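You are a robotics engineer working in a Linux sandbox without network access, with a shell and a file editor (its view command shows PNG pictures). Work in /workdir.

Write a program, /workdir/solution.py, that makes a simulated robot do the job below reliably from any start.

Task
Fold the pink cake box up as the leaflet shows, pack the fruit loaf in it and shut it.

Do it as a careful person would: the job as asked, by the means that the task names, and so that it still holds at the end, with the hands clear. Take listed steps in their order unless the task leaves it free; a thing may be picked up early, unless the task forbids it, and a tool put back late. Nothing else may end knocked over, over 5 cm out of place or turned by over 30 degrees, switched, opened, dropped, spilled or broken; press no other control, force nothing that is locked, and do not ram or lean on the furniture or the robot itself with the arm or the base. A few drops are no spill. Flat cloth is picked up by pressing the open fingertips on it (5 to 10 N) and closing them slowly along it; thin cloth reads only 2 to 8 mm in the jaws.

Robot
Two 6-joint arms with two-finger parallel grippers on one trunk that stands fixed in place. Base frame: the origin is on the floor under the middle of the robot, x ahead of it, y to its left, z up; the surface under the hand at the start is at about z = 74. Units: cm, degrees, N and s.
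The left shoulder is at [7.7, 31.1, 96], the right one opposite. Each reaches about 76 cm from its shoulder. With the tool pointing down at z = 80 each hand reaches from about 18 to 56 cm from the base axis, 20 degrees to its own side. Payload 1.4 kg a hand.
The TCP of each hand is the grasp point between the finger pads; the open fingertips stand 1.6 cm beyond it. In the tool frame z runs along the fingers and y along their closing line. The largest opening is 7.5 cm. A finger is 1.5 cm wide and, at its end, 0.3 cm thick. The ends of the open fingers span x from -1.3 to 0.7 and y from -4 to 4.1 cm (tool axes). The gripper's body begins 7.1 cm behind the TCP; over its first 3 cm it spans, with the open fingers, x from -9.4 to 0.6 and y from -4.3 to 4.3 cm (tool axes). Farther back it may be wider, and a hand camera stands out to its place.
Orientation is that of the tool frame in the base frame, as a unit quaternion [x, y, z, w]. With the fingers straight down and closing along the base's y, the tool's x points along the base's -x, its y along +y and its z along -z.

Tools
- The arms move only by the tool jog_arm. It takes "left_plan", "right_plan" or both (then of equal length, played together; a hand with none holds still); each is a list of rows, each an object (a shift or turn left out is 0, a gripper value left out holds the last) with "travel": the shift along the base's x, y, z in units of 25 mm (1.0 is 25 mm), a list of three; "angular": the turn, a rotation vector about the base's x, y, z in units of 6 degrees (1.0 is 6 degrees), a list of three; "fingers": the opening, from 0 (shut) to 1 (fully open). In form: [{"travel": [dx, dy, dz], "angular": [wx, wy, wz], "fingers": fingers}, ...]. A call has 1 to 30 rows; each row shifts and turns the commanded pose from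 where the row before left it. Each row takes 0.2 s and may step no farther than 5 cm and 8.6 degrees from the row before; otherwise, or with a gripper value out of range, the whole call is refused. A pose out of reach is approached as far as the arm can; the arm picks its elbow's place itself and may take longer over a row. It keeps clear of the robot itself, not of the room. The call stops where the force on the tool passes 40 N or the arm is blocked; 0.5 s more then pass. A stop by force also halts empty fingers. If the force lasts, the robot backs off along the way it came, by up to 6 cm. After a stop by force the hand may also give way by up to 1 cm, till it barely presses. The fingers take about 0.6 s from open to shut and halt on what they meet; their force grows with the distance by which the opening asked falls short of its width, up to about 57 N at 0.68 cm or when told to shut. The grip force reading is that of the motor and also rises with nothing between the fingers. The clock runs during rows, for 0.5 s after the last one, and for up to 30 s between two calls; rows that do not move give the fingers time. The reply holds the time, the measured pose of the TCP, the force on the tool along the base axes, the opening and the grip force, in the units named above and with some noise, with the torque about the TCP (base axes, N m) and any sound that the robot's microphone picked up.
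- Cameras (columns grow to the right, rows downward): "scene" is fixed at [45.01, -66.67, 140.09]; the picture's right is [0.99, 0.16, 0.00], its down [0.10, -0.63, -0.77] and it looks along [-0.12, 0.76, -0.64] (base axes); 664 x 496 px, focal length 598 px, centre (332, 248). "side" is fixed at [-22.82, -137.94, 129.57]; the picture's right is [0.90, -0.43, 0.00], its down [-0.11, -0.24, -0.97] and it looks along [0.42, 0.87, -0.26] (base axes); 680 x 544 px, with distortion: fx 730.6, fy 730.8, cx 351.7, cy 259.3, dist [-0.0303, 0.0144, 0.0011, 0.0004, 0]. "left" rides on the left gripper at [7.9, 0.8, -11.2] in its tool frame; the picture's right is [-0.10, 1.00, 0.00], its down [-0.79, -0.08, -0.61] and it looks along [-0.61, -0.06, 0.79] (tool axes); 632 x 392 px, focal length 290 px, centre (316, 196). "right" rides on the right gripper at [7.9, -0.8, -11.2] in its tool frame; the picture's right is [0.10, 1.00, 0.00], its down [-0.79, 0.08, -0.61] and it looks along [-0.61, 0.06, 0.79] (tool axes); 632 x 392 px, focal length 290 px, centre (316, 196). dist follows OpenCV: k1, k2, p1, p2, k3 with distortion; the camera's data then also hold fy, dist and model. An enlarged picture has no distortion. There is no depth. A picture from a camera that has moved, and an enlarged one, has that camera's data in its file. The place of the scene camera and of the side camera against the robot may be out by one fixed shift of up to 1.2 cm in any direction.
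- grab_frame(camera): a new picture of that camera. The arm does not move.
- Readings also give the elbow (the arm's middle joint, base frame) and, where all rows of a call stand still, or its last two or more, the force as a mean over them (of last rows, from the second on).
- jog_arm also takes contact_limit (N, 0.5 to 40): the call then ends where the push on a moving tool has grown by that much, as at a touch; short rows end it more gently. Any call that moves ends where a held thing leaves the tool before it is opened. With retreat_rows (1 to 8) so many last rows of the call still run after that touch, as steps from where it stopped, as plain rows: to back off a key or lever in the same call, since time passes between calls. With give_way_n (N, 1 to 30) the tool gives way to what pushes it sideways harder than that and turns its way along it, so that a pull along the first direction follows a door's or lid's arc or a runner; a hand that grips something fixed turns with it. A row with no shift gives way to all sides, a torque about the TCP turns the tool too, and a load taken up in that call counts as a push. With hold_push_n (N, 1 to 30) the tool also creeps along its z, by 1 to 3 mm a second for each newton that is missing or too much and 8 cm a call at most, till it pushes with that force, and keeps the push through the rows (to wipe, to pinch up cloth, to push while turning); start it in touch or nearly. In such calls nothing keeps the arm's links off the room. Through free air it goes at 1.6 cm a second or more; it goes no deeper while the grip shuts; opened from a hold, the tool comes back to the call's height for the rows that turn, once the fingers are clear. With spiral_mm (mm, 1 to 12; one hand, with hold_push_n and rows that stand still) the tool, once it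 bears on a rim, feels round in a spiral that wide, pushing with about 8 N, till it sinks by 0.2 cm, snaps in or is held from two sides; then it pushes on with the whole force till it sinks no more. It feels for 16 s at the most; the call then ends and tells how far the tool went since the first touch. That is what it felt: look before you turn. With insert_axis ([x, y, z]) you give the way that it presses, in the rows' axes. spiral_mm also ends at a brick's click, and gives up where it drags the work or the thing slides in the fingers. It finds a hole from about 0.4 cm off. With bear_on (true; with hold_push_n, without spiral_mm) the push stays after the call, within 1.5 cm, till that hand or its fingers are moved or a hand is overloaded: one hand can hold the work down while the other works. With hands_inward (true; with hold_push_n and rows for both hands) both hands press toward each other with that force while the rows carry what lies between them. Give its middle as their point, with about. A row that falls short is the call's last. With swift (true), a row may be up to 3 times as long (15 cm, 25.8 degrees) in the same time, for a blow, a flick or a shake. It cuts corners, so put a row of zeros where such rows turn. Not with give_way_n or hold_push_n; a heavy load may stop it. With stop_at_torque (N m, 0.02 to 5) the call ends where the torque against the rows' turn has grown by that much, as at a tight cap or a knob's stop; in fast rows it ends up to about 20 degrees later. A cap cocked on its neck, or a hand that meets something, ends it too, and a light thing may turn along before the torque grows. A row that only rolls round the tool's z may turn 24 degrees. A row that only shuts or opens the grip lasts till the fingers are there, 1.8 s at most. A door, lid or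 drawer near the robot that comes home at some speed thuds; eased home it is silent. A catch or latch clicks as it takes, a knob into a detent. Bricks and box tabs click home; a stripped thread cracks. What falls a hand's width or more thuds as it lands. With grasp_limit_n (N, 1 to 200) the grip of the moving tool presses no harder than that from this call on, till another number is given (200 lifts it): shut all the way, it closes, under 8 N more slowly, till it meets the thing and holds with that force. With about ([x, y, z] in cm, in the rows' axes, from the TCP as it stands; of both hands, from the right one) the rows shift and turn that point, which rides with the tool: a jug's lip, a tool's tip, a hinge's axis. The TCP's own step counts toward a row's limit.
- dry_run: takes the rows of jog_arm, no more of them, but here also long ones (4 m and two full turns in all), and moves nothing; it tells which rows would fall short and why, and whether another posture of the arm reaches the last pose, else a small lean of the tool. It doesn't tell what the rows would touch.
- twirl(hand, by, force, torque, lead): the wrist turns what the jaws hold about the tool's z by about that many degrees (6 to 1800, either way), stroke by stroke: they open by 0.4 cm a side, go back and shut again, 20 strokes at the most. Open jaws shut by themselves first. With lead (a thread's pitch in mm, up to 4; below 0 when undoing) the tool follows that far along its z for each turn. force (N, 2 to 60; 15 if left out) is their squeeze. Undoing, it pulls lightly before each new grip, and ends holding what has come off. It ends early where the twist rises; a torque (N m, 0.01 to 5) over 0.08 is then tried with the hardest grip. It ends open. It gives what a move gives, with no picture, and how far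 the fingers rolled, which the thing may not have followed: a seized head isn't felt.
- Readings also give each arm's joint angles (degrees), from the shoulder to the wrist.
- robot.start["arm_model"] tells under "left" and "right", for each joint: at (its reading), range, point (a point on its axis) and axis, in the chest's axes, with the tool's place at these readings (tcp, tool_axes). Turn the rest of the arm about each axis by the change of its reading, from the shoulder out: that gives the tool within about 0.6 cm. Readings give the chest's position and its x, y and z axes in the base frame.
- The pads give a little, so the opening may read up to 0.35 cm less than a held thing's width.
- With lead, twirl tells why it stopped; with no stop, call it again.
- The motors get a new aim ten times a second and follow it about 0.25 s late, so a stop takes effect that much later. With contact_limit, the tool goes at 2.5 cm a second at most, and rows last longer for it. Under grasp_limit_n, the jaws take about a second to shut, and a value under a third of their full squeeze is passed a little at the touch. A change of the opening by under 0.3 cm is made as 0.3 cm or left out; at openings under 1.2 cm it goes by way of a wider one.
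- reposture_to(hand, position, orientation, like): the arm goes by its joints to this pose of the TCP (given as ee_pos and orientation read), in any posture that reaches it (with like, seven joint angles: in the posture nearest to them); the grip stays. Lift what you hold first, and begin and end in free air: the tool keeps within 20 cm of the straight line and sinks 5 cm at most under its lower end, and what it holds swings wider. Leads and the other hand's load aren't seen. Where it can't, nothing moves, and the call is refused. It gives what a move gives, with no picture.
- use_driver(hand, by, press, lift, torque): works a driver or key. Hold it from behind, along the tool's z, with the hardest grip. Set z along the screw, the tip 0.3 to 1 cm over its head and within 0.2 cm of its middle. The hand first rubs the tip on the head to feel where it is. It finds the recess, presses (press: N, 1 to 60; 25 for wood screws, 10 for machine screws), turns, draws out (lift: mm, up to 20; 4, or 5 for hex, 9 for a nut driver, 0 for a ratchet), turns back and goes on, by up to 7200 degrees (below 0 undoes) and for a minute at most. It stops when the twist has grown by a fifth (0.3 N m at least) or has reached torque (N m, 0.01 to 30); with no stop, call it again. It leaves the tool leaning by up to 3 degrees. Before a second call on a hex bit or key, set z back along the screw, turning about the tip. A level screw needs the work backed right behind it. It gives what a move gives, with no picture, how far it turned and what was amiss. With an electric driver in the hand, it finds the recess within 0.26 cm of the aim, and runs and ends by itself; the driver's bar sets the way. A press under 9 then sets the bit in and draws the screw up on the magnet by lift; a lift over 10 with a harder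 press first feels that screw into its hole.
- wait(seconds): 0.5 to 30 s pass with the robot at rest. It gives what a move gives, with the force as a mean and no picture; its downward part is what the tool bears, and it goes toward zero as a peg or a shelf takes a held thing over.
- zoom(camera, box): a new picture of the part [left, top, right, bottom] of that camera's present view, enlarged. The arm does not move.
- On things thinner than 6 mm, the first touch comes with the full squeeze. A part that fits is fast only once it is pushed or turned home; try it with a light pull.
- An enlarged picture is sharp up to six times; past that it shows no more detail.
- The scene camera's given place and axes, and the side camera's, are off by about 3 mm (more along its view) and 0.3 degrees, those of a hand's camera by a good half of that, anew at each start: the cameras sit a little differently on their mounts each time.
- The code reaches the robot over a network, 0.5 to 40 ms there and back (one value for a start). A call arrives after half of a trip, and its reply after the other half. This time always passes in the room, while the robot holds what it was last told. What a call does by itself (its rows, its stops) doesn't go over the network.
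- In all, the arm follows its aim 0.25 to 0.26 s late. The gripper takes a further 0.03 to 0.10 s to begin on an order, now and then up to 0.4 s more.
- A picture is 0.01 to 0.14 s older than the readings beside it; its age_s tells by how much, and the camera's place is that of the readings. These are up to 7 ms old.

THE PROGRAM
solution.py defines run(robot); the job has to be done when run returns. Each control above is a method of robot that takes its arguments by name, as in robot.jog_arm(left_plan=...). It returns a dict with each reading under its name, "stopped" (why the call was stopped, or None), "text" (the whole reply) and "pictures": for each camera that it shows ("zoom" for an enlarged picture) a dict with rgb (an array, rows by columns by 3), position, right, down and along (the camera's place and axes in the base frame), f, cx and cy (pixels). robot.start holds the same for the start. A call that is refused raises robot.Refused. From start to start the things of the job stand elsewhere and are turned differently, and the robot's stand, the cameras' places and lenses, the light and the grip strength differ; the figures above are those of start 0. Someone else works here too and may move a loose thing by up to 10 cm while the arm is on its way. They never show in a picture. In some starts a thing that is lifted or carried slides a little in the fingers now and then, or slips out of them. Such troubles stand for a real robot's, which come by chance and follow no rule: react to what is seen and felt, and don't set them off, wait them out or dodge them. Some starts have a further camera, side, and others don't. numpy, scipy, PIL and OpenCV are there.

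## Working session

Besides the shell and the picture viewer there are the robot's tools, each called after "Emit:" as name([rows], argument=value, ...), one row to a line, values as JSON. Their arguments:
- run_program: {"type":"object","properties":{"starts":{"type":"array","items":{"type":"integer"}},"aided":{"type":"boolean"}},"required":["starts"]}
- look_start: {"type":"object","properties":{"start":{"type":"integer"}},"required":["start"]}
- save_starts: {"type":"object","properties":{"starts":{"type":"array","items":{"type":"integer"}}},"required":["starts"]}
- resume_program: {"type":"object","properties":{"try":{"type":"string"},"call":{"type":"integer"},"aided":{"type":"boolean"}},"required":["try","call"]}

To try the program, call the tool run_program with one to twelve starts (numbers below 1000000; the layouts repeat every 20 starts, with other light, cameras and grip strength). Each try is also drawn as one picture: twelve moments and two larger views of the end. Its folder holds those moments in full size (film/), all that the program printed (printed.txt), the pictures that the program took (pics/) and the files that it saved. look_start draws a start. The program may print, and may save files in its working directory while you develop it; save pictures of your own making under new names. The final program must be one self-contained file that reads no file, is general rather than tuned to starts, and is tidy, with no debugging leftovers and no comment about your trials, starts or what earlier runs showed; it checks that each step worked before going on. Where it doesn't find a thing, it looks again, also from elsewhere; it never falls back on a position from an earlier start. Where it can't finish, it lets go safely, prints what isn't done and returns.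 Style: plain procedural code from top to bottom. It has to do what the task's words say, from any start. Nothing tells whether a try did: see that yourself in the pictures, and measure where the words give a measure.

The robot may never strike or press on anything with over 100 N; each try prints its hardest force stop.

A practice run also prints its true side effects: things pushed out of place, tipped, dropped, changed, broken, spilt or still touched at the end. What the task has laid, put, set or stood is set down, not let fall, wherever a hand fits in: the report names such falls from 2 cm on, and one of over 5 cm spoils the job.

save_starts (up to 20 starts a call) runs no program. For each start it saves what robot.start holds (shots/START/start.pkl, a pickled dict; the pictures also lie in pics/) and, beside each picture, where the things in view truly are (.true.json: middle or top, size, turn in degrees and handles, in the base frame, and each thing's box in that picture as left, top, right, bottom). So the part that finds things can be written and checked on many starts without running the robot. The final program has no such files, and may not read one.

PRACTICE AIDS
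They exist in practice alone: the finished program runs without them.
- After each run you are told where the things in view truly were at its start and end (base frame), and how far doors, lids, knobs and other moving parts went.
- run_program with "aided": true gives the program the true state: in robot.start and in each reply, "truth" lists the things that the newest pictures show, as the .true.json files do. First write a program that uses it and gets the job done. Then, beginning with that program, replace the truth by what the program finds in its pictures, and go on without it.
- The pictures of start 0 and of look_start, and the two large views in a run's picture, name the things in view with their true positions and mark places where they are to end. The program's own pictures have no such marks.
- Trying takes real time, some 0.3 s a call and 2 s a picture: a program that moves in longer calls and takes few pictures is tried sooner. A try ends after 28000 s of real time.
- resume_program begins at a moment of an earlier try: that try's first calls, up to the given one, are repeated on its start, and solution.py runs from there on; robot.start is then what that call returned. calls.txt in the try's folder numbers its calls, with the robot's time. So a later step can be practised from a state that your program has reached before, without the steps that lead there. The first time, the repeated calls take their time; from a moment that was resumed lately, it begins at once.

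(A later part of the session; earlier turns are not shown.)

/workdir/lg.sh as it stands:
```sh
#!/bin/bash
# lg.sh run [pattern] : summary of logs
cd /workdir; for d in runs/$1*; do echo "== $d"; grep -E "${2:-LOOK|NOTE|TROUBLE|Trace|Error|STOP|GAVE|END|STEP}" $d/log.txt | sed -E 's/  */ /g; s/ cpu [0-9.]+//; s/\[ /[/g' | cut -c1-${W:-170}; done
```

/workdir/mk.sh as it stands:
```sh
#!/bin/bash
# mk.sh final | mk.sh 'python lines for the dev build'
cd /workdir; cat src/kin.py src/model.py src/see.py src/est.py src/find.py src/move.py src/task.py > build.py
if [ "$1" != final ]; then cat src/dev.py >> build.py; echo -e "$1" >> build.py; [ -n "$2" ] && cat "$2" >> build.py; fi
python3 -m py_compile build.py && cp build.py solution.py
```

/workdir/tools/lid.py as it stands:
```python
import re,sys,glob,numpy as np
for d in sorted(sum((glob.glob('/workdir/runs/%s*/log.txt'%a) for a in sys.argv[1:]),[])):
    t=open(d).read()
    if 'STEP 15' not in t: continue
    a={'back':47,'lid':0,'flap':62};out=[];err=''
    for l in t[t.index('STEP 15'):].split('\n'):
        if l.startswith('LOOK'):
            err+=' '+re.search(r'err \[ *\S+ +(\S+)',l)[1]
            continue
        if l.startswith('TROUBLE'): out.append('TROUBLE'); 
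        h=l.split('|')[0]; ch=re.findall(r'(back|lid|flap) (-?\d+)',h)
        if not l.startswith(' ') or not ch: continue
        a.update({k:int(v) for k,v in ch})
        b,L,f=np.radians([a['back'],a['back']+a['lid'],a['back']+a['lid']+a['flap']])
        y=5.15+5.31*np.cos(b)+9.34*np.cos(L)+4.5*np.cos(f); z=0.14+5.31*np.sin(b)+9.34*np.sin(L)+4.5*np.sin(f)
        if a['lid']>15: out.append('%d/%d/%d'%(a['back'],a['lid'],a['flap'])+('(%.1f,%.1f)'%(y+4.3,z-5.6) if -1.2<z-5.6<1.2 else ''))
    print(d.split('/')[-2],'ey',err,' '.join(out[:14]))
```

```bash
cd /workdir && sed -n '/^def lock_front/,/^def survey_lid/p' src/task.py; cat src/est.py
```

```text
def lock_front():
    """Squeezes the double wall gently, till the tabs find their slots, then presses on its top till both have clicked."""
    for _ in range(4):
        if tip('right')[2] > 2:
            travel({'right': on_wall(7.5)}, 7.5, width={'right': 5})
            move({'right': [on_wall(3), on_wall(0.3)]}, 6, width={'right': [5, 3]}, free=True)
        move({'right': on_wall(1.3)}, 2, width={'right': 2.0})
        for width in (1.65, 1.3, 0.95, 0.6, 1.3, 3):
            grip(2, right=width)
        expect(3, front=90, top=80, inner=100, sideL=89, sideR=89, fearL=90, fearR=90)
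        loosen((0.5, 2))
        move({'right': on_wall(7.5)}, 6, free=True)
        grip(right=0)
        look('right')
        press('right', on_wall(5.7), 20)
        move({'right': [on_wall(5.7), on_wall(7.5), on_wall(7.5)]}, 8, width={'right': [0, 0, 3]})
        if S['clicks'] >= 2:
            expect(1, front=90, top=89, inner=91)
            return
    raise Failed('the tabs do not click into their slots')


def fold_front():
    if S['clicks'] >= 2 and angle('front') > 80:
        return
    if angle('front') <= 14:
        crease_front()
    turn_to_front()
    if angle('front') < 75 or angle('top') + angle('inner') < 150:
        roll_front()
    lock_front()


def fold_back_ear(s):
    """Pushes a back ear round with the left fingertips, well past square: one that juts out would jam the back wall."""
    name, path = named('bear', s), []
    if angle(name) > 85:
        return
    hold_front(FOR_BACK_EAR[s])
    for a in np.linspace(angle(name) - 22, 170 + 5 * (angle(name) > 75), 10):
        along, normal = np.array([-sin(a), cos(a)]), np.array([cos(a), sin(a)])
        p = np.array([7.65, 4.82]) + np.interp(a, [0, 150], [4.3, 3.2]) * along + [1.5, 0.5] * normal
        path.append(hand_at([s * p[0], p[1], 3.8], 180, 52, 100.5 + 5.5 * s))
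    travel({'left': path[0]}, 7.5, width={'left': 0})
    move({'left': path}, 6)
    settle('left', 'right')
    wait(8)
    move({'left': path[:2:-1] + [raised(path[3], 4)]}, 8)
    settle('right')
    expect(6, **{name: 90})
    loosen((0.5, 1.5))
    look('left', 'right', **{name: (-40, 120)})
    require(angle(name) > 85, 'the ear stays at %.0f degrees' % angle(name))


def above_lid():
    return hand_at([-7.5, 12, 21], 180, 17, 105)


def survey_lid(**ranges):


# ---------------------------------------------------------------- one estimate of box, creases, arm errors and cameras

S = {}
ANGLE_AT = {n: 3 + i for i, n in enumerate(CREASES)}
ERROR_AT = {'left': slice(17, 38), 'right': slice(38, 59)}
CAMERA_AT = {'left': slice(59, 65), 'right': slice(65, 71), 'scene': slice(71, 77), 'side': slice(77, 83)}
TIP_CORNERS = np.array([[0.62, -3.91, 1.55], [0.62, 3.91, 1.55]])


def start_estimate():
    arm = [1.5, 1.5, 1.5, 2.5, 2.5, 2.0] + [0.8] * 3 + [0.7] * 3 + [0.5] * 3 + [0.4] * 6
    sigma = [30, 30, 180] + [0.2] * 14 + arm * 2 + ([0.13] * 3 + [0.2] * 3) * 2 + ([0.8] * 3 + [0.35] * 3) * 2
    S['x'] = np.r_[38.0, 10, np.zeros(len(sigma) - 2)]
    S['P'] = np.diag(np.square(sigma))


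def loosen(box=(0, 0), **creases):
    """Lets the estimate allow for what a push may have done: the box by (cm, degrees), creases by degrees."""
    d = np.zeros(len(S['x']))
    d[:3] = box[0], box[0], box[1]
    for name, s in creases.items():
        d[ANGLE_AT[name]] = s
    S['P'] = S['P'] + np.diag(d ** 2)


def expect(spread, **creases):
    """Sets the creases to the angles that they should have now."""
    for name, a in creases.items():
        i = ANGLE_AT[name]
        S['x'][i] = a
        S['P'][i, :] = S['P'][:, i] = 0
        S['P'][i, i] = spread ** 2


def box(x=None):
    return box_frame(*(S['x'] if x is None else x)[:3])


def frames(x=None):
    x = S['x'] if x is None else x
    return panel_frames(box(x), dict(zip(CREASES, x[3:17])))


def angle(name):
    return S['x'][ANGLE_AT[name]]


def error_basis(hand, q):
    """How the arm's unknown joint offsets, sag and mounting shift and turn the tool from where it is read."""
    _, J, _ = forward(S['arm'][hand], q, True)
    return np.hstack([J, (J * J[2] * 1.9)[:, 1:4], np.eye(6), J * (q - [35, 30, 95, 50, 90, 0]) / 57])


def nudged(T, e):
    return pose(Rot.from_rotvec(e[3:], degrees=True).as_matrix() @ T[:3, :3], T[:3, 3] + e[:3])


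def tool(hand):
    """Where the hand truly is."""
    r = S['reading']
    return nudged(read_pose(r, hand), error_basis(hand, read_joints(r, hand)) @ S['x'][ERROR_AT[hand]])


def place_camera(view, x):
    """Sets the view's camera pose from the estimate; returns its pivot and how the estimate moves it."""
    name, C = view['name'], camera_pose(view['pic'])
    D = np.zeros((6, len(x)))
    if name in HANDS:
        M = view['read']
        D[:, ERROR_AT[name]] = view['basis']
        D[:3, CAMERA_AT[name]][:, :3] = D[3:, CAMERA_AT[name]][:, 3:] = M[:3, :3]
    else:
        M = C
        D[:, CAMERA_AT[name]] = np.eye(6)
    T = nudged(M, D @ x + view['jitter'])
    view['C'] = T @ np.linalg.inv(M) @ C
    return T[:3, 3], D


def view_of(name, pic):
    view = make_view(pic)
    view.update(name=name, jitter=np.zeros(6))
    if name in HANDS:
        view.update(read=read_pose(S['reading'], name), basis=error_basis(name, read_joints(S['reading'], name)))
    solid = cv2.morphologyEx((view['dark'] & ~view['mask']).astype(np.uint8), cv2.MORPH_OPEN, np.ones((11, 11), np.uint8))
    view['hidden'] = cv2.dilate(solid, np.ones((9, 9), np.uint8)) > 0
    place_camera(view, S['x'])
    return view


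def observe(H, residual, noise):
    K = S['P'] @ H.T @ np.linalg.inv(H @ S['P'] @ H.T + noise ** 2 * np.eye(len(H)))
    S['x'] = S['x'] + K @ residual
    S['P'] = S['P'] - K @ H @ S['P']


def calibrate_mount(hand, pic):
    """Finds how the camera sits on the hand from where it shows the two open fingertips."""
    K = np.linalg.inv(read_pose(S['reading'], hand)) @ camera_pose(pic)
    g = cv2.GaussianBlur(pic['rgb'].astype(np.float32).max(2), (0, 0), 0.6)
    for corner, nominal in zip(TIP_CORNERS, project(pic, K, TIP_CORNERS)):
        x0, y0 = int(nominal[0]) - 14, int(nominal[1]) - 12
        sub = cv2.resize(g[y0:y0 + 34, x0:x0 + 28], None, fx=4, fy=4, interpolation=cv2.INTER_CUBIC)
        low, high = np.percentile(sub[-24:], 15), np.median(sub[:24])
        count, label, stats, _ = cv2.connectedComponentsWithStats((sub < (low + high) / 2).astype(np.uint8))
        if high - low < 35 or count < 2:
            continue
        ys, xs = np.nonzero(label == 1 + np.argmax(stats[1:, 4]))
        top = np.sort(ys)[min(6, len(ys) - 1)]
        seen = np.array([x0 + (xs[ys <= top + 12].mean() + 0.5) / 4 - 0.5, y0 + (top + 0.5) / 4 - 0.5])
        if np.linalg.norm(seen - nominal) < 10:
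            H = np.zeros((2, len(S['x'])))
            H[:, CAMERA_AT[hand]] = np.array([(project(pic, nudged(np.eye(4), 0.01 * e) @ K, corner) - nominal) / 0.01
                                              for e in np.eye(6)]).T
            observe(H, seen - nominal - H @ S['x'], 0.6)


def fit(views, x, spans):
    """Fits the estimate, from x on, to the outlines in the views. Returns it with its covariance."""
    n = len(x)
    x = x.copy()
    jitter = np.concatenate([np.repeat((0.05, 0.12) if v['name'] in HANDS else (0.01, 0.01), 3) for v in views])
    prior = np.diag(np.r_[np.zeros(n), jitter ** -2.0])
    prior[:n, :n] = np.linalg.inv(S['P'])
    for v in views:
        v['jitter'] = np.zeros(6)
        place_camera(v, x)
    for reach in spans:
        found = [match_outline(v, frames(x), reach) for v in views]
        for _ in range(3):
            F = frames(x)
            stack = np.array(list(F.values()))
            A, g = prior.copy(), prior @ np.concatenate([S['x'] - x] + [-v['jitter'] for v in views])
            for k, (v, (R, target, ok)) in enumerate(zip(views, found)):
                pivot, D = place_camera(v, x)
                R, target, C = R[ok], target[ok], v['C']
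                part, normal = R[:, 0].astype(int), R[:, 6:8]
                X = np.einsum('nij,nj->ni', stack[part, :3, :3], R[:, 1:4]) + stack[part, :3, 3]
                Q = (X - C[:3, 3]) @ C[:3, :3]
                G = v['pic']['f'] / Q[:, 2:] * np.c_[normal, -(normal * Q[:, :2]).sum(1) / Q[:, 2]] @ C[:3, :3].T
                miss = ((target - project(v['pic'], C, X)) * normal).sum(1)
                J = np.zeros((len(R), len(A)))
                J[:, n + 6 * k:n + 6 * k + 6] = twist = -np.c_[G, np.radians(np.cross(X - pivot, G))]
                J[:, :n] = twist @ D
                J[:, :3] = np.c_[G[:, :2], np.radians(np.cross(X - F['base'][:3, 3], G)[:, 2])]
                for name, i in ANGLE_AT.items():
                    T, p = F[name], PANELS[name]
                    J[:, i] = MOVED_BY[name][part] * np.radians(np.cross(X - apply(T, p['point']), G) @ (T[:3, :3] @ p['axis']))
                noise = np.hypot(0.05 * v['pic']['f'] / Q[:, 2], 0.6) + 0.4 * (reach - 3)
                w = 0.25 / (np.hypot(0.05 * v['pic']['f'] / Q[:, 2], 0.6) * noise) / (1 + (miss / noise / 1.5) ** 2) ** 2
                A += J.T @ (w[:, None] * J)
                g += J.T @ (w * miss)
            step = np.linalg.solve(A, g)
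            x += step[:n]
            for v, s in zip(views, step[n:].reshape(-1, 6)):
                v['jitter'] += s
                place_camera(v, x)
    return x, np.linalg.inv(A)[:n, :n]


def grab(name, around=None, radius=17):
    """A view from a hand camera, or from a fixed camera enlarged around a point."""
    robot = S['robot']
    if name in HANDS or around is None:
        return view_of(name, robot.grab_frame(camera=name)['pictures'][name])
    pic = robot.start['pictures'][name]
    C = camera_pose(pic)
    u, v = project(pic, C, around)
    rows, cols = pic['rgb'].shape[:2]
    h = min(radius * pic['f'] / np.linalg.norm(around - C[:3, 3]), rows / 2)
    w = h * cols / rows
    u, v = np.clip(u, w, cols - w), np.clip(v, h, rows - h)
    return view_of(name, robot.zoom(camera=name, box=[float(a) for a in (u - w, v - h, u + w, v + h)])['pictures']['zoom'])
```

```bash
cd /workdir && ./mk.sh "pass" && tail -3 solution.py
```

```text
        except SystemExit: pass
        except Exception: print(traceback.format_exc()[-1200:])
pass
```

Emit:
run_program(starts=[16,17,18,19,4,6,11], aided=true)

```text
start 16: the program ran to its end; ended at 786 s after 469 calls; force stops 0; side effects: none; picture: runs/094_start16/film.png
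truly, at the start (base frame, cm): pink cake box middle [28.7, 17.2, 74.1], turned -23.0 degrees; fruit loaf middle [34.6, -8.3, 75.5], turned -3.0 degrees; pink cake box inside top [28.7, 17.4, 74.3], turned -23.0 degrees; pink cake box back wall middle [31.8, 24.4, 74.1], turned to -0.0 degrees (shut 90.0, open 0.0); pink cake box inner wall middle [23.2, 4.6, 74.1], turned to 0.0 degrees (shut 90.0, open 0.0); pink cake box lid middle [34.6, 31.1, 74.1], turned to -0.0 degrees (shut 90.0, open 0.0); pink cake box wall top middle [24.4, 7.3, 74.1], turned to -0.0 degrees (shut 90.0, open 0.0); pink cake box left back ear middle [22.3, 28.4, 74.1], turned to 0.0 degrees (shut 90.0, open 0.0); pink cake box left lid wing middle [26.5, 34.9, 74.1], turned to 0.0 degrees (shut 90.0, open 0.0); pink cake box right back ear middle [41.2, 20.3, 74.1], turned to 0.0 degrees (shut 90.0, open 0.0); pink cake box right front ear middle [35.0, 6.0, 74.1], turned to -0.0 degrees (shut 90.0, open 0.0); pink cake box right lid wing middle [43.0, 27.8, 74.1], turned to 0.0 degrees (shut 90.0, open 0.0); pink cake box left side middle [19.2, 21.3, 74.1], turned to -0.0 degrees (shut 90.0, open 0.0); pink cake box front wall middle [25.6, 10.1, 74.1], turned to -0.0 degrees (shut 90.0, open 0.0); pink cake box right side middle [38.1, 13.2, 74.1], turned to -0.0 degrees (shut 90.0, open 0.0); pink cake box lid flap middle [37.4, 37.4, 74.1], turned to -0.0 degrees (shut 90.0, open 0.0)
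truly, at the end (base frame, cm): pink cake box middle [33.4, -2.2, 74.1], turned -5.0 degrees; fruit loaf middle [33.1, -2.2, 75.8], turned -5.0 degrees; pink cake box front wall middle [33.0, -7.4, 76.8], turned to 89.5 degrees (shut 90.0, open 0.0); pink cake box wall top middle [33.0, -7.1, 79.4], turned to 90.8 degrees (shut 90.0, open 0.0); pink cake box inner wall middle [33.0, -6.7, 76.8], turned to 88.4 degrees (shut 90.0, open 0.0); pink cake box lid flap middle [33.1, -6.2, 76.6], turned to 83.6 degrees (shut 90.0, open 0.0); pink cake box left side middle [25.8, -1.6, 76.8], turned to 90.0 degrees (shut 90.0, open 0.0); pink cake box lid middle [33.5, -1.5, 79.1], turned to 96.1 degrees (shut 90.0, open 0.0); pink cake box left lid wing middle [26.3, -1.1, 77.3], turned to 91.0 degrees (shut 90.0, open 0.0); pink cake box left back ear middle [29.1, 3.0, 76.8], turned to 89.5 degrees (shut 90.0, open 0.0); pink cake box right side middle [41.0, -2.9, 76.8], turned to 90.0 degrees (shut 90.0, open 0.0); pink cake box right lid wing middle [40.6, -2.2, 77.3], turned to 91.8 degrees (shut 90.0, open 0.0); pink cake box back wall middle [33.8, 3.0, 76.8], turned to 87.8 degrees (shut 90.0, open 0.0); pink cake box right back ear middle [38.5, 2.2, 76.8], turned to 89.5 degrees (shut 90.0, open 0.0)
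truly, parts that move: pink cake box back wall turns from 90 (shut) to 0 (open) degrees: -0 at the start, -0.5 to 90.5 on the way, 87.8 at the end; pink cake box inner wall turns from 90 (shut) to 0 (open) degrees: 0 at the start, 0 to 105.5 on the way, 88.4 at the end; pink cake box lid turns from 90 (shut) to 0 (open) degrees: -0 at the start, -1.7 to 96.2 on the way, 96.1 at the end; pink cake box wall top turns from 90 (shut) to 0 (open) degrees: -0 at the start, -0 to 97.5 on the way, 90.8 at the end; pink cake box left back ear turns from 90 (shut) to 0 (open) degrees: 0 at the start, -27.9 to 158.9 on the way, 89.5 at the end; pink cake box left lid wing turns from 90 (shut) to 0 (open) degrees: 0 at the start, 0 to 155.4 on the way, 91 at the end; pink cake box right back ear turns from 90 (shut) to 0 (open) degrees: 0 at the start, -21.1 to 153.5 on the way, 89.5 at the end; pink cake box right front ear turns from 90 (shut) to 0 (open) degrees: -0 at the start, -21.1 to 146.6 on the way, 89.6 at the end

start 17: the program ran to its end; ended at 709 s after 417 calls; force stops 0; side effects: none; picture: runs/094_start17/film.png
truly, at the start (base frame, cm): pink cake box middle [37.4, 1.9, 74.1], turned -100.0 degrees; fruit loaf middle [40.1, -21.6, 75.5], turned -105.0 degrees; pink cake box inside top [37.5, 1.9, 74.3], turned -100.0 degrees; pink cake box right side middle [35.6, -8.2, 74.1], turned to -0.0 degrees (shut 90.0, open 0.0); pink cake box right back ear middle [43.2, -9.6, 74.1], turned to 0.0 degrees (shut 90.0, open 0.0); pink cake box right front ear middle [27.9, -6.8, 74.1], turned to -0.0 degrees (shut 90.0, open 0.0); pink cake box right lid wing middle [50.9, -9.6, 74.1], turned to 0.0 degrees (shut 90.0, open 0.0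); cake box leaflet middle [65.9, 44.6, 87.3], turned -92.0 degrees; pink cake box back wall middle [45.1, 0.5, 74.1], turned to -0.0 degrees (shut 90.0, open 0.0); pink cake box front wall middle [29.7, 3.3, 74.1], turned to -0.0 degrees (shut 90.0, open 0.0); pink cake box lid middle [52.3, -0.7, 74.1], turned to -0.0 degrees (shut 90.0, open 0.0); pink cake box wall top middle [26.7, 3.8, 74.1], turned to -0.0 degrees (shut 90.0, open 0.0); pink cake box inner wall middle [23.8, 4.4, 74.1], turned to -0.0 degrees (shut 90.0, open 0.0); pink cake box lid flap middle [59.0, -1.9, 74.1], turned to -0.0 degrees (shut 90.0, open 0.0); pink cake box left front ear middle [31.6, 13.4, 74.1], turned to -0.0 degrees (shut 90.0, open 0.0); pink cake box left side middle [39.2, 12.1, 74.1], turned to -0.0 degrees (shut 90.0, open 0.0)
truly, at the end (base frame, cm): pink cake box middle [32.5, -2.7, 74.1], turned -5.0 degrees; fruit loaf middle [33.3, -2.9, 75.8], turned 176.0 degrees; pink cake box front wall middle [32.1, -7.8, 76.8], turned to 89.5 degrees (shut 90.0, open 0.0); pink cake box wall top middle [32.1, -7.5, 79.4], turned to 90.7 degrees (shut 90.0, open 0.0); pink cake box inner wall middle [32.2, -7.1, 76.8], turned to 88.5 degrees (shut 90.0, open 0.0); pink cake box lid flap middle [32.2, -6.7, 76.7], turned to 84.3 degrees (shut 90.0, open 0.0); pink cake box left side middle [24.9, -2.0, 76.8], turned to 90.0 degrees (shut 90.0, open 0.0); pink cake box lid middle [32.6, -2.0, 79.2], turned to 95.4 degrees (shut 90.0, open 0.0); pink cake box left lid wing middle [25.5, -1.5, 77.4], turned to 91.4 degrees (shut 90.0, open 0.0); pink cake box right side middle [40.2, -3.4, 76.8], turned to 90.0 degrees (shut 90.0, open 0.0); pink cake box right lid wing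 middle [39.7, -2.7, 77.4], turned to 91.9 degrees (shut 90.0, open 0.0); pink cake box left back ear middle [28.3, 2.6, 76.8], turned to 89.6 degrees (shut 90.0, open 0.0); pink cake box back wall middle [33.0, 2.6, 76.8], turned to 87.8 degrees (shut 90.0, open 0.0); pink cake box right back ear middle [37.7, 1.7, 76.8], turned to 89.5 degrees (shut 90.0, open 0.0)
truly, parts that move: pink cake box right side turns from 90 (shut) to 0 (open) degrees: -0 at the start, -0 to 145.9 on the way, 90 at the end; pink cake box right back ear turns from 90 (shut) to 0 (open) degrees: 0 at the start, -26.9 to 150 on the way, 89.5 at the end; pink cake box right front ear turns from 90 (shut) to 0 (open) degrees: -0 at the start, -27 to 148.7 on the way, 89.6 at the end; pink cake box right lid wing turns from 90 (shut) to 0 (open) degrees: 0 at the start, 0 to 157.2 on the way, 91.9 at the end; pink cake box back wall turns from 90 (shut) to 0 (open) degrees: -0 at the start, -1 to 90.5 on the way, 87.8 at the end; pink cake box front wall turns from 90 (shut) to 0 (open) degrees: -0 at the start, -1 to 90.6 on the way, 89.5 at the end; pink cake box lid turns from 90 (shut) to 0 (open) degrees: -0 at the start, -1.5 to 96 on the way, 95.4 at the end; pink cake box wall top turns from 90 (shut) to 0 (open) degrees: -0 at the start, -0 to 97.5 on the way, 90.7 at the end

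start 18: the program ran to its end; ended at 744 s after 435 calls; force stops 0; side effects: none; picture: runs/094_start18/film.png
truly, at the start (base frame, cm): pink cake box middle [41.0, 21.3, 74.1], turned 1.0 degrees; fruit loaf middle [41.2, -5.2, 75.5], turned 126.0 degrees; pink cake box inside top [41.0, 21.5, 74.3], turned 1.0 degrees; pink cake box left back ear middle [30.5, 28.8, 74.1], turned to 0.0 degrees (shut 90.0, open 0.0); pink cake box left side middle [30.7, 21.1, 74.1], turned to -0.0 degrees (shut 90.0, open 0.0); pink cake box left lid wing middle [31.7, 36.5, 74.1], turned to 0.0 degrees (shut 90.0, open 0.0); pink cake box back wall middle [40.8, 29.1, 74.1], turned to -0.0 degrees (shut 90.0, open 0.0); pink cake box left front ear middle [30.8, 13.3, 74.1], turned to -0.0 degrees (shut 90.0, open 0.0); pink cake box lid middle [40.7, 36.4, 74.1], turned to -0.0 degrees (shut 90.0, open 0.0); pink cake box front wall middle [41.1, 13.5, 74.1], turned to -0.0 degrees (shut 90.0, open 0.0); pink cake box wall top middle [41.2, 10.5, 74.1], turned to -0.0 degrees (shut 90.0, open 0.0); pink cake box lid flap middle [40.5, 43.2, 74.1], turned to -0.0 degrees (shut 90.0, open 0.0); pink cake box right back ear middle [51.1, 29.3, 74.1], turned to 0.0 degrees (shut 90.0, open 0.0); pink cake box right side middle [51.3, 21.5, 74.1], turned to -0.0 degrees (shut 90.0, open 0.0); pink cake box inner wall middle [41.3, 7.5, 74.1], turned to 0.0 degrees (shut 90.0, open 0.0); pink cake box right lid wing middle [49.7, 36.8, 74.1], turned to 0.0 degrees (shut 90.0, open 0.0)
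truly, at the end (base frame, cm): pink cake box middle [32.9, -2.0, 74.1], turned -4.0 degrees; fruit loaf middle [32.5, -2.1, 75.8], turned 176.0 degrees; pink cake box wall top middle [32.5, -6.8, 79.4], turned to 92.5 degrees (shut 90.0, open 0.0); pink cake box front wall middle [32.5, -7.1, 76.8], turned to 89.5 degrees (shut 90.0, open 0.0); pink cake box inner wall middle [32.6, -6.4, 76.8], turned to 86.7 degrees (shut 90.0, open 0.0); pink cake box lid flap middle [32.6, -6.0, 77.1], turned to 86.2 degrees (shut 90.0, open 0.0); pink cake box left side middle [25.2, -1.4, 76.8], turned to 89.9 degrees (shut 90.0, open 0.0); pink cake box lid middle [32.9, -1.3, 79.3], turned to 93.5 degrees (shut 90.0, open 0.0); pink cake box left lid wing middle [25.7, -1.0, 77.6], turned to 90.5 degrees (shut 90.0, open 0.0); pink cake box right side middle [40.5, -2.5, 76.8], turned to 89.9 degrees (shut 90.0, open 0.0); pink cake box right lid wing middle [40.0, -1.9, 77.6], turned to 91.7 degrees (shut 90.0, open 0.0); pink cake box left back ear middle [28.5, 3.2, 76.8], turned to 89.5 degrees (shut 90.0, open 0.0); pink cake box back wall middle [33.2, 3.3, 76.8], turned to 87.7 degrees (shut 90.0, open 0.0); pink cake box right back ear middle [37.9, 2.6, 76.8], turned to 89.5 degrees (shut 90.0, open 0.0)
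truly, parts that move: pink cake box left back ear turns from 90 (shut) to 0 (open) degrees: 0 at the start, -22 to 156.1 on the way, 89.5 at the end; pink cake box left side turns from 90 (shut) to 0 (open) degrees: -0 at the start, -0 to 144.1 on the way, 89.9 at the end; pink cake box left lid wing turns from 90 (shut) to 0 (open) degrees: 0 at the start, 0 to 155.1 on the way, 90.5 at the end; pink cake box back wall turns from 90 (shut) to 0 (open) degrees: -0 at the start, -0.3 to 90.5 on the way, 87.7 at the end; pink cake box left front ear turns from 90 (shut) to 0 (open) degrees: -0 at the start, -22 to 147.3 on the way, 89.6 at the end; pink cake box lid turns from 90 (shut) to 0 (open) degrees: -0 at the start, -0.8 to 95.8 on the way, 93.5 at the end; pink cake box front wall turns from 90 (shut) to 0 (open) degrees: -0 at the start, -1.3 to 91 on the way, 89.5 at the end; pink cake box wall top turns from 90 (shut) to 0 (open) degrees: -0 at the start, -0.1 to 97.5 on the way, 92.5 at the end

start 19: the program ran to its end; ended at 700 s after 415 calls; force stops 0; side effects: none; picture: runs/094_start19/film.png
truly, at the start (base frame, cm): pink cake box middle [37.2, 20.6, 74.1], turned -104.0 degrees; fruit loaf middle [34.6, -2.6, 75.5], turned 161.0 degrees; pink cake box inside top [37.4, 20.6, 74.3], turned -104.0 degrees; pink cake box wall top middle [26.7, 23.3, 74.1], turned to -0.0 degrees (shut 90.0, open 0.0); pink cake box front wall middle [29.6, 22.5, 74.1], turned to -0.0 degrees (shut 90.0, open 0.0); pink cake box inner wall middle [23.9, 24.0, 74.1], turned to -0.0 degrees (shut 90.0, open 0.0); pink cake box left front ear middle [32.2, 32.5, 74.1], turned to -0.0 degrees (shut 90.0, open 0.0); pink cake box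 right front ear middle [27.2, 12.5, 74.1], turned to -0.0 degrees (shut 90.0, open 0.0); pink cake box left side middle [39.8, 30.6, 74.1], turned to -0.0 degrees (shut 90.0, open 0.0); pink cake box right side middle [34.7, 10.6, 74.1], turned to -0.0 degrees (shut 90.0, open 0.0); pink cake box right back ear middle [42.2, 8.7, 74.1], turned to 0.0 degrees (shut 90.0, open 0.0); pink cake box back wall middle [44.8, 18.7, 74.1], turned to -0.0 degrees (shut 90.0, open 0.0); pink cake box left back ear middle [47.3, 28.7, 74.1], turned to 0.0 degrees (shut 90.0, open 0.0); pink cake box right lid wing middle [49.9, 8.1, 74.1], turned to 0.0 degrees (shut 90.0, open 0.0); pink cake box lid middle [51.9, 16.9, 74.1], turned to -0.0 degrees (shut 90.0, open 0.0); pink cake box left lid wing middle [54.3, 25.5, 74.1], turned to 0.0 degrees (shut 90.0, open 0.0)
truly, at the end (base frame, cm): pink cake box middle [31.9, -1.7, 74.1], turned -2.0 degrees; fruit loaf middle [31.5, -1.7, 75.8], turned 178.0 degrees; pink cake box front wall middle [31.7, -6.9, 76.8], turned to 89.5 degrees (shut 90.0, open 0.0); pink cake box wall top middle [31.7, -6.6, 79.5], turned to 88.6 degrees (shut 90.0, open 0.0); pink cake box inner wall middle [31.7, -6.2, 76.8], turned to 90.6 degrees (shut 90.0, open 0.0); pink cake box lid flap middle [31.8, -5.7, 77.1], turned to 86.2 degrees (shut 90.0, open 0.0); pink cake box left side middle [24.3, -1.4, 76.8], turned to 89.9 degrees (shut 90.0, open 0.0); pink cake box lid middle [31.9, -1.0, 79.3], turned to 93.5 degrees (shut 90.0, open 0.0); pink cake box left lid wing middle [24.7, -0.9, 77.5], turned to 90.5 degrees (shut 90.0, open 0.0); pink cake box left back ear middle [27.4, 3.3, 76.8], turned to 89.5 degrees (shut 90.0, open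 0.0); pink cake box right side middle [39.6, -2.0, 76.8], turned to 89.9 degrees (shut 90.0, open 0.0); pink cake box right lid wing middle [39.1, -1.5, 77.5], turned to 91.1 degrees (shut 90.0, open 0.0); pink cake box back wall middle [32.1, 3.6, 76.8], turned to 87.7 degrees (shut 90.0, open 0.0); pink cake box right back ear middle [36.8, 3.0, 76.8], turned to 89.5 degrees (shut 90.0, open 0.0)
truly, parts that move: pink cake box wall top turns from 90 (shut) to 0 (open) degrees: -0 at the start, -0 to 97.2 on the way, 88.6 at the end; pink cake box front wall turns from 90 (shut) to 0 (open) degrees: -0 at the start, -1.5 to 90.6 on the way, 89.5 at the end; pink cake box inner wall turns from 90 (shut) to 0 (open) degrees: -0 at the start, -0 to 108.6 on the way, 90.6 at the end; pink cake box left front ear turns from 90 (shut) to 0 (open) degrees: -0 at the start, -25.7 to 146.7 on the way, 89.6 at the end; pink cake box right front ear turns from 90 (shut) to 0 (open) degrees: -0 at the start, -28.5 to 148.3 on the way, 89.6 at the end; pink cake box left side turns from 90 (shut) to 0 (open) degrees: -0 at the start, -0 to 145.5 on the way, 89.9 at the end; pink cake box right side turns from 90 (shut) to 0 (open) degrees: -0 at the start, -0 to 147 on the way, 89.9 at the end; pink cake box right back ear turns from 90 (shut) to 0 (open) degrees: 0 at the start, -28.5 to 148.4 on the way, 89.5 at the end

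start 4: the program ran to its end; ended at 770 s after 453 calls; force stops 0; side effects: none; picture: runs/094_start4/film.png
truly, at the start (base frame, cm): pink cake box middle [46.2, 22.1, 74.1], turned 177.0 degrees; fruit loaf middle [47.2, -13.1, 75.5], turned -115.0 degrees; pink cake box inside top [46.2, 21.9, 74.3], turned 177.0 degrees; pink cake box right front ear middle [36.4, 30.4, 74.1], turned to -0.0 degrees (shut 90.0, open 0.0); pink cake box right side middle [35.9, 22.7, 74.1], turned to -0.0 degrees (shut 90.0, open 0.0); pink cake box right back ear middle [35.5, 14.9, 74.1], turned to 0.0 degrees (shut 90.0, open 0.0); pink cake box front wall middle [46.7, 29.9, 74.1], turned to -0.0 degrees (shut 90.0, open 0.0); pink cake box wall top middle [46.9, 32.9, 74.1], turned to -0.0 degrees (shut 90.0, open 0.0); pink cake box inner wall middle [47.0, 35.8, 74.1], turned to 0.0 degrees (shut 90.0, open 0.0); pink cake box back wall middle [45.7, 14.3, 74.1], turned to -0.0 degrees (shut 90.0, open 0.0); pink cake box right lid wing middle [36.3, 7.3, 74.1], turned to 0.0 degrees (shut 90.0, open 0.0); pink cake box lid middle [45.3, 7.0, 74.1], turned to -0.0 degrees (shut 90.0, open 0.0); pink cake box left front ear middle [57.0, 29.2, 74.1], turned to -0.0 degrees (shut 90.0, open 0.0); pink cake box left side middle [56.5, 21.5, 74.1], turned to -0.0 degrees (shut 90.0, open 0.0); pink cake box left back ear middle [56.0, 13.7, 74.1], turned to 0.0 degrees (shut 90.0, open 0.0); pink cake box lid flap middle [44.9, 0.1, 74.1], turned to -0.0 degrees (shut 90.0, open 0.0)
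truly, at the end (base frame, cm): pink cake box middle [33.4, -2.2, 74.1], turned -4.0 degrees; fruit loaf middle [33.5, -2.3, 75.8], turned 176.0 degrees; pink cake box inside top [33.4, -2.1, 74.3], turned -4.0 degrees; pink cake box wall top middle [33.0, -7.1, 79.4], turned to 91.3 degrees (shut 90.0, open 0.0); pink cake box front wall middle [33.0, -7.4, 76.8], turned to 89.5 degrees (shut 90.0, open 0.0); pink cake box inner wall middle [33.1, -6.7, 76.8], turned to 87.9 degrees (shut 90.0, open 0.0); pink cake box lid flap middle [33.1, -6.3, 77.1], turned to 86.6 degrees (shut 90.0, open 0.0); pink cake box left side middle [25.7, -1.8, 76.8], turned to 89.7 degrees (shut 90.0, open 0.0); pink cake box lid middle [33.4, -1.5, 79.4], turned to 93.1 degrees (shut 90.0, open 0.0); pink cake box left lid wing middle [26.3, -1.3, 77.6], turned to 92.4 degrees (shut 90.0, open 0.0); pink cake box right side middle [41.0, -2.7, 76.8], turned to 89.7 degrees (shut 90.0, open 0.0); pink cake box right lid wing middle [40.5, -2.2, 77.6], turned to 91.6 degrees (shut 90.0, open 0.0); pink cake box left back ear middle [28.9, 2.9, 76.8], turned to 89.7 degrees (shut 90.0, open 0.0); pink cake box back wall middle [33.7, 3.0, 76.8], turned to 87.7 degrees (shut 90.0, open 0.0); pink cake box right back ear middle [38.4, 2.3, 76.8], turned to 89.5 degrees (shut 90.0, open 0.0)
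truly, parts that move: pink cake box right front ear turns from 90 (shut) to 0 (open) degrees: -0 at the start, -22.7 to 149.8 on the way, 89.6 at the end; pink cake box right side turns from 90 (shut) to 0 (open) degrees: -0 at the start, -0 to 144.4 on the way, 89.7 at the end; pink cake box right back ear turns from 90 (shut) to 0 (open) degrees: 0 at the start, -22.7 to 153.6 on the way, 89.5 at the end; pink cake box front wall turns from 90 (shut) to 0 (open) degrees: -0 at the start, -0.6 to 90.8 on the way, 89.5 at the end; pink cake box wall top turns from 90 (shut) to 0 (open) degrees: -0 at the start, -0.1 to 97.6 on the way, 91.3 at the end; pink cake box inner wall turns from 90 (shut) to 0 (open) degrees: 0 at the start, 0 to 107.2 on the way, 87.9 at the end; pink cake box back wall turns from 90 (shut) to 0 (open) degrees: -0 at the start, -0.4 to 90.5 on the way, 87.7 at the end; pink cake box right lid wing turns from 90 (shut) to 0 (open) degrees: 0 at the start, 0 to 156 on the way, 91.6 at the end

start 6: the program ran to its end; ended at 707 s after 419 calls; force stops 0; side effects: none; picture: runs/094_start6/film.png
truly, at the start (base frame, cm): pink cake box middle [38.0, 15.2, 74.1], turned -89.0 degrees; fruit loaf middle [38.8, -6.1, 75.5], turned -116.0 degrees; pink cake box inside top [38.1, 15.2, 74.3], turned -89.0 degrees; pink cake box right front ear middle [30.5, 4.7, 74.1], turned to -0.0 degrees (shut 90.0, open 0.0); pink cake box right side middle [38.2, 4.9, 74.1], turned to -0.0 degrees (shut 90.0, open 0.0); pink cake box left front ear middle [30.0, 25.3, 74.1], turned to -0.0 degrees (shut 90.0, open 0.0); pink cake box left side middle [37.7, 25.5, 74.1], turned to -0.0 degrees (shut 90.0, open 0.0);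 pink cake box front wall middle [30.2, 15.0, 74.1], turned to -0.0 degrees (shut 90.0, open 0.0); pink cake box wall top middle [27.2, 14.9, 74.1], turned to -0.0 degrees (shut 90.0, open 0.0); pink cake box right back ear middle [46.0, 5.1, 74.1], turned to 0.0 degrees (shut 90.0, open 0.0); pink cake box inner wall middle [24.2, 14.9, 74.1], turned to -0.0 degrees (shut 90.0, open 0.0); pink cake box left back ear middle [45.5, 25.7, 74.1], turned to 0.0 degrees (shut 90.0, open 0.0); pink cake box back wall middle [45.8, 15.4, 74.1], turned to -0.0 degrees (shut 90.0, open 0.0); pink cake box right lid wing middle [53.6, 6.6, 74.1], turned to 0.0 degrees (shut 90.0, open 0.0); pink cake box left lid wing middle [53.1, 24.6, 74.1], turned to 0.0 degrees (shut 90.0, open 0.0); pink cake box lid middle [53.1, 15.6, 74.1], turned to -0.0 degrees (shut 90.0, open 0.0)
truly, at the end (base frame, cm): pink cake box middle [33.2, -1.5, 74.1], turned -3.0 degrees; fruit loaf middle [33.0, -1.4, 75.8], turned 177.0 degrees; pink cake box front wall middle [33.0, -6.7, 76.8], turned to 89.5 degrees (shut 90.0, open 0.0); pink cake box wall top middle [33.0, -6.3, 79.4], turned to 91.3 degrees (shut 90.0, open 0.0); pink cake box inner wall middle [33.0, -6.0, 76.8], turned to 87.9 degrees (shut 90.0, open 0.0); pink cake box lid flap middle [33.0, -5.5, 77.1], turned to 86.6 degrees (shut 90.0, open 0.0); pink cake box left side middle [25.6, -1.1, 76.8], turned to 90.0 degrees (shut 90.0, open 0.0); pink cake box left lid wing middle [26.1, -0.7, 77.6], turned to 91.0 degrees (shut 90.0, open 0.0); pink cake box lid middle [33.3, -0.8, 79.4], turned to 93.2 degrees (shut 90.0, open 0.0); pink cake box right side middle [40.9, -1.8, 76.8], turned to 90.0 degrees (shut 90.0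, open 0.0); pink cake box right lid wing middle [40.4, -1.3, 77.6], turned to 92.5 degrees (shut 90.0, open 0.0); pink cake box left back ear middle [28.7, 3.6, 76.8], turned to 89.6 degrees (shut 90.0, open 0.0); pink cake box back wall middle [33.5, 3.8, 76.8], turned to 87.7 degrees (shut 90.0, open 0.0); pink cake box right back ear middle [38.2, 3.1, 76.8], turned to 89.5 degrees (shut 90.0, open 0.0)
truly, parts that move: pink cake box right front ear turns from 90 (shut) to 0 (open) degrees: -0 at the start, -27.9 to 148.8 on the way, 89.6 at the end; pink cake box right side turns from 90 (shut) to 0 (open) degrees: -0 at the start, -0 to 146.6 on the way, 90 at the end; pink cake box left front ear turns from 90 (shut) to 0 (open) degrees: -0 at the start, -27.3 to 148.6 on the way, 89.6 at the end; pink cake box left side turns from 90 (shut) to 0 (open) degrees: -0 at the start, -0 to 146.1 on the way, 90 at the end; pink cake box front wall turns from 90 (shut) to 0 (open) degrees: -0 at the start, -1 to 90.5 on the way, 89.5 at the end; pink cake box wall top turns from 90 (shut) to 0 (open) degrees: -0 at the start, -0 to 97.7 on the way, 91.3 at the end; pink cake box right back ear turns from 90 (shut) to 0 (open) degrees: 0 at the start, -27.9 to 148.9 on the way, 89.5 at the end; pink cake box inner wall turns from 90 (shut) to 0 (open) degrees: -0 at the start, -0 to 107 on the way, 87.9 at the end

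start 11: the program ran to its end; ended at 720 s after 419 calls; force stops 0; side effects: none; picture: runs/094_start11/film.png
truly, at the start (base frame, cm): pink cake box middle [35.8, 15.4, 74.1], turned -114.0 degrees; fruit loaf middle [37.1, -12.5, 75.5], turned -129.0 degrees; pink cake box inside top [36.0, 15.3, 74.3], turned -114.0 degrees; pink cake box right back ear middle [38.6, 2.8, 74.1], turned to 0.0 degrees (shut 90.0, open 0.0); pink cake box right side middle [31.6, 6.0, 74.1], turned to -0.0 degrees (shut 90.0, open 0.0); pink cake box right lid wing middle [46.1, 0.8, 74.1], turned to 0.0 degrees (shut 90.0, open 0.0); pink cake box right front ear middle [24.5, 9.2, 74.1], turned to -0.0 degrees (shut 90.0, open 0.0); pink cake box front wall middle [28.7, 18.6, 74.1], turned to -0.0 degrees (shut 90.0, open 0.0); pink cake box wall top middle [26.0, 19.8, 74.1], turned to -0.0 degrees (shut 90.0, open 0.0); pink cake box inner wall middle [23.3, 21.0, 74.1], turned to -0.0 degrees (shut 90.0, open 0.0); pink cake box left front ear middle [33.0, 27.9, 74.1], turned to -0.0 degrees (shut 90.0, open 0.0); pink cake box back wall middle [43.0, 12.1, 74.1], turned to -0.0 degrees (shut 90.0, open 0.0); pink cake box left side middle [40.1, 24.8, 74.1], turned to -0.0 degrees (shut 90.0, open 0.0); pink cake box lid middle [49.6, 9.1, 74.1], turned to -0.0 degrees (shut 90.0, open 0.0); pink cake box left back ear middle [47.1, 21.6, 74.1], turned to 0.0 degrees (shut 90.0, open 0.0); pink cake box lid flap middle [55.8, 6.3, 74.1], turned to -0.0 degrees (shut 90.0, open 0.0)
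truly, at the end (base frame, cm): pink cake box middle [31.7, -2.3, 74.1], turned -3.0 degrees; fruit loaf middle [31.6, -2.4, 75.8], turned 177.0 degrees; pink cake box front wall middle [31.4, -7.5, 76.8], turned to 89.5 degrees (shut 90.0, open 0.0); pink cake box wall top middle [31.4, -7.2, 79.4], turned to 91.0 degrees (shut 90.0, open 0.0); pink cake box inner wall middle [31.5, -6.8, 76.8], turned to 88.2 degrees (shut 90.0, open 0.0); pink cake box lid flap middle [31.5, -6.3, 77.0], turned to 86.0 degrees (shut 90.0, open 0.0); pink cake box left side middle [24.1, -1.9, 76.8], turned to 89.9 degrees (shut 90.0, open 0.0); pink cake box left lid wing middle [24.6, -1.4, 77.5], turned to 90.5 degrees (shut 90.0, open 0.0); pink cake box lid middle [31.8, -1.6, 79.3], turned to 93.7 degrees (shut 90.0, open 0.0); pink cake box right side middle [39.4, -2.8, 76.8], turned to 89.9 degrees (shut 90.0, open 0.0); pink cake box right lid wing middle [38.9, -2.2, 77.5], turned to 91.8 degrees (shut 90.0, open 0.0); pink cake box left back ear middle [27.3, 2.8, 76.8], turned to 89.5 degrees (shut 90.0, open 0.0); pink cake box back wall middle [32.0, 2.9, 76.8], turned to 87.7 degrees (shut 90.0, open 0.0); pink cake box right back ear middle [36.7, 2.2, 76.8], turned to 89.5 degrees (shut 90.0, open 0.0)
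truly, parts that move: pink cake box right back ear turns from 90 (shut) to 0 (open) degrees: 0 at the start, -27.9 to 152.1 on the way, 89.5 at the end; pink cake box right side turns from 90 (shut) to 0 (open) degrees: -0 at the start, -0 to 146.8 on the way, 89.9 at the end; pink cake box right lid wing turns from 90 (shut) to 0 (open) degrees: 0 at the start, 0 to 157.2 on the way, 91.8 at the end; pink cake box right front ear turns from 90 (shut) to 0 (open) degrees: -0 at the start, -27.9 to 149 on the way, 89.6 at the end; pink cake box front wall turns from 90 (shut) to 0 (open) degrees: -0 at the start, -0.8 to 90.6 on the way, 89.5 at the end; pink cake box wall top turns from 90 (shut) to 0 (open) degrees: -0 at the start, -0 to 97.4 on the way, 91 at the end; pink cake box inner wall turns from 90 (shut) to 0 (open) degrees: -0 at the start, -0 to 103.7 on the way, 88.2 at the end; pink cake box left front ear turns from 90 (shut) to 0 (open) degrees: -0 at the start, -25.8 to 149.3 on the way, 89.6 at the end
```

```bash
cd /workdir && ./lg.sh 094 'TROUBLE|Trace|Error|NOTE|END|FINI|GAVE' | grep -v "left the tool\|head pan"; python3 tools/lid.py 094
```

```text
== runs/094_start11
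 NOTE 208 heard: click, click
FINISHED
END back 88 bearL 90 bearR 90 fearL 90 fearR 90 flap 86 front 90 inner 88 lid 94 sideL 90 sideR 90 top 91 wingL 90 wingR 92 box [31.7 -2.3 -3. ] loaf [31.6 -2.4 177. 1.8]
== runs/094_start16
 NOTE 211 heard: click, click
TROUBLE fold_back_ear (1,) the ear stays at 83 degrees #253
FINISHED
END back 88 bearL 90 bearR 90 fearL 90 fearR 90 flap 84 front 90 inner 88 lid 96 sideL 90 sideR 90 top 91 wingL 91 wingR 92 box [33.4 -2.2 -5. ] loaf [33.1 -2.2 -5. 1.8] 
== runs/094_start17
 NOTE 200 heard: click, click
FINISHED
END back 88 bearL 90 bearR 90 fearL 90 fearR 90 flap 84 front 90 inner 88 lid 95 sideL 90 sideR 90 top 91 wingL 91 wingR 92 box [32.5 -2.7 -5. ] loaf [33.3 -2.9 176. 1.8]
== runs/094_start18
 NOTE 222 heard: click, click
FINISHED
END back 88 bearL 90 bearR 90 fearL 90 fearR 90 flap 86 front 90 inner 87 lid 94 sideL 90 sideR 90 top 92 wingL 90 wingR 92 box [32.9 -2. -4. ] loaf [32.5 -2.1 176. 1.8] 
== runs/094_start19
 NOTE 200 heard: click, click
FINISHED
END back 88 bearL 90 bearR 90 fearL 90 fearR 90 flap 86 front 90 inner 91 lid 94 sideL 90 sideR 90 top 89 wingL 90 wingR 91 box [31.9 -1.7 -2. ] loaf [31.5 -1.7 178. 1.8]
== runs/094_start4
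 NOTE 243 heard: click, click
FINISHED
END back 88 bearL 90 bearR 90 fearL 90 fearR 90 flap 87 front 90 inner 88 lid 93 sideL 90 sideR 90 top 91 wingL 92 wingR 92 box [33.4 -2.2 -4. ] loaf [33.5 -2.3 176. 1.8]
== runs/094_start6
 NOTE 197 heard: click, click
FINISHED
END back 88 bearL 90 bearR 90 fearL 90 fearR 90 flap 87 front 90 inner 88 lid 93 sideL 90 sideR 90 top 91 wingL 91 wingR 92 box [33.2 -1.5 -3. ] loaf [33. -1.4 177. 1.8] 
094_start11 ey  0.2 0.2 0.2 0.2 0.2 0.2 0.2 0.2 0.1 90/25/102 90/42/102 90/44/106 88/56/110(0.8,1.0) 84/66/110(1.1,0.1) 84/69/108(1.0,-0.4) 84/73/104(0.7,-1.0) 86/78/96 90/94/86 88/94/86
094_start16 ey  0.2 0.2 0.2 0.2 0.2 0.2 0.2 0.2 0.2 90/26/105 90/42/105 90/44/105 83/60/108(1.2,1.2) 83/62/108(1.1,0.9) 84/67/104(0.7,0.0) 84/70/104(0.7,-0.5) 84/74/101(0.5,-1.1) 86/76/97 88/96/83
094_start17 ey  0.7 0.7 0.7 0.7 0.8 0.8 0.8 0.8 0.8 90/25/106 90/39/108 90/45/106 86/57/112(1.2,1.1) 83/63/112(1.4,0.6) 83/68/110(1.2,-0.1) 86/75/105 88/96/84
094_start18 ey  -0.1 -0. -0.1 -0.1 -0.1 -0.1 -0.1 -0.1 -0. 90/26/108 90/41/109 90/47/106 83/61/108(1.2,1.0) 83/66/106(0.9,0.3) 85/69/104(0.6,-0.5) 85/76/100 88/96/84 88/94/86
094_start19 ey  0.2 0.2 0.2 0.2 0.2 0.2 0.2 0.2 0.1 90/28/104 90/44/102 90/46/102 84/64/102(0.5,0.5) 84/69/102(0.5,-0.3) 86/75/97 91/94/87 88/94/87
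094_start4 ey  -0.5 -0.5 -0.5 -0.5 -0.5 -0.5 -0.5 -0.5 -0.5 90/25/107 90/38/113 90/42/110 90/49/118 86/60/118(1.6,0.6) 87/63/118(1.5,0.0) 86/69/115(1.4,-0.7) 86/74/114 90/94/86 88/94/86
094_start6 ey  0. 0. 0. 0. 0. 0. 0. 0. -0. 90/25/110 90/39/115 90/42/115 88/51/120 88/55/120(1.6,1.0) 83/62/120(2.1,0.7) 83/70/117(1.8,-0.4) 86/73/117 86/73/115 90/94/86 88/94/86
```

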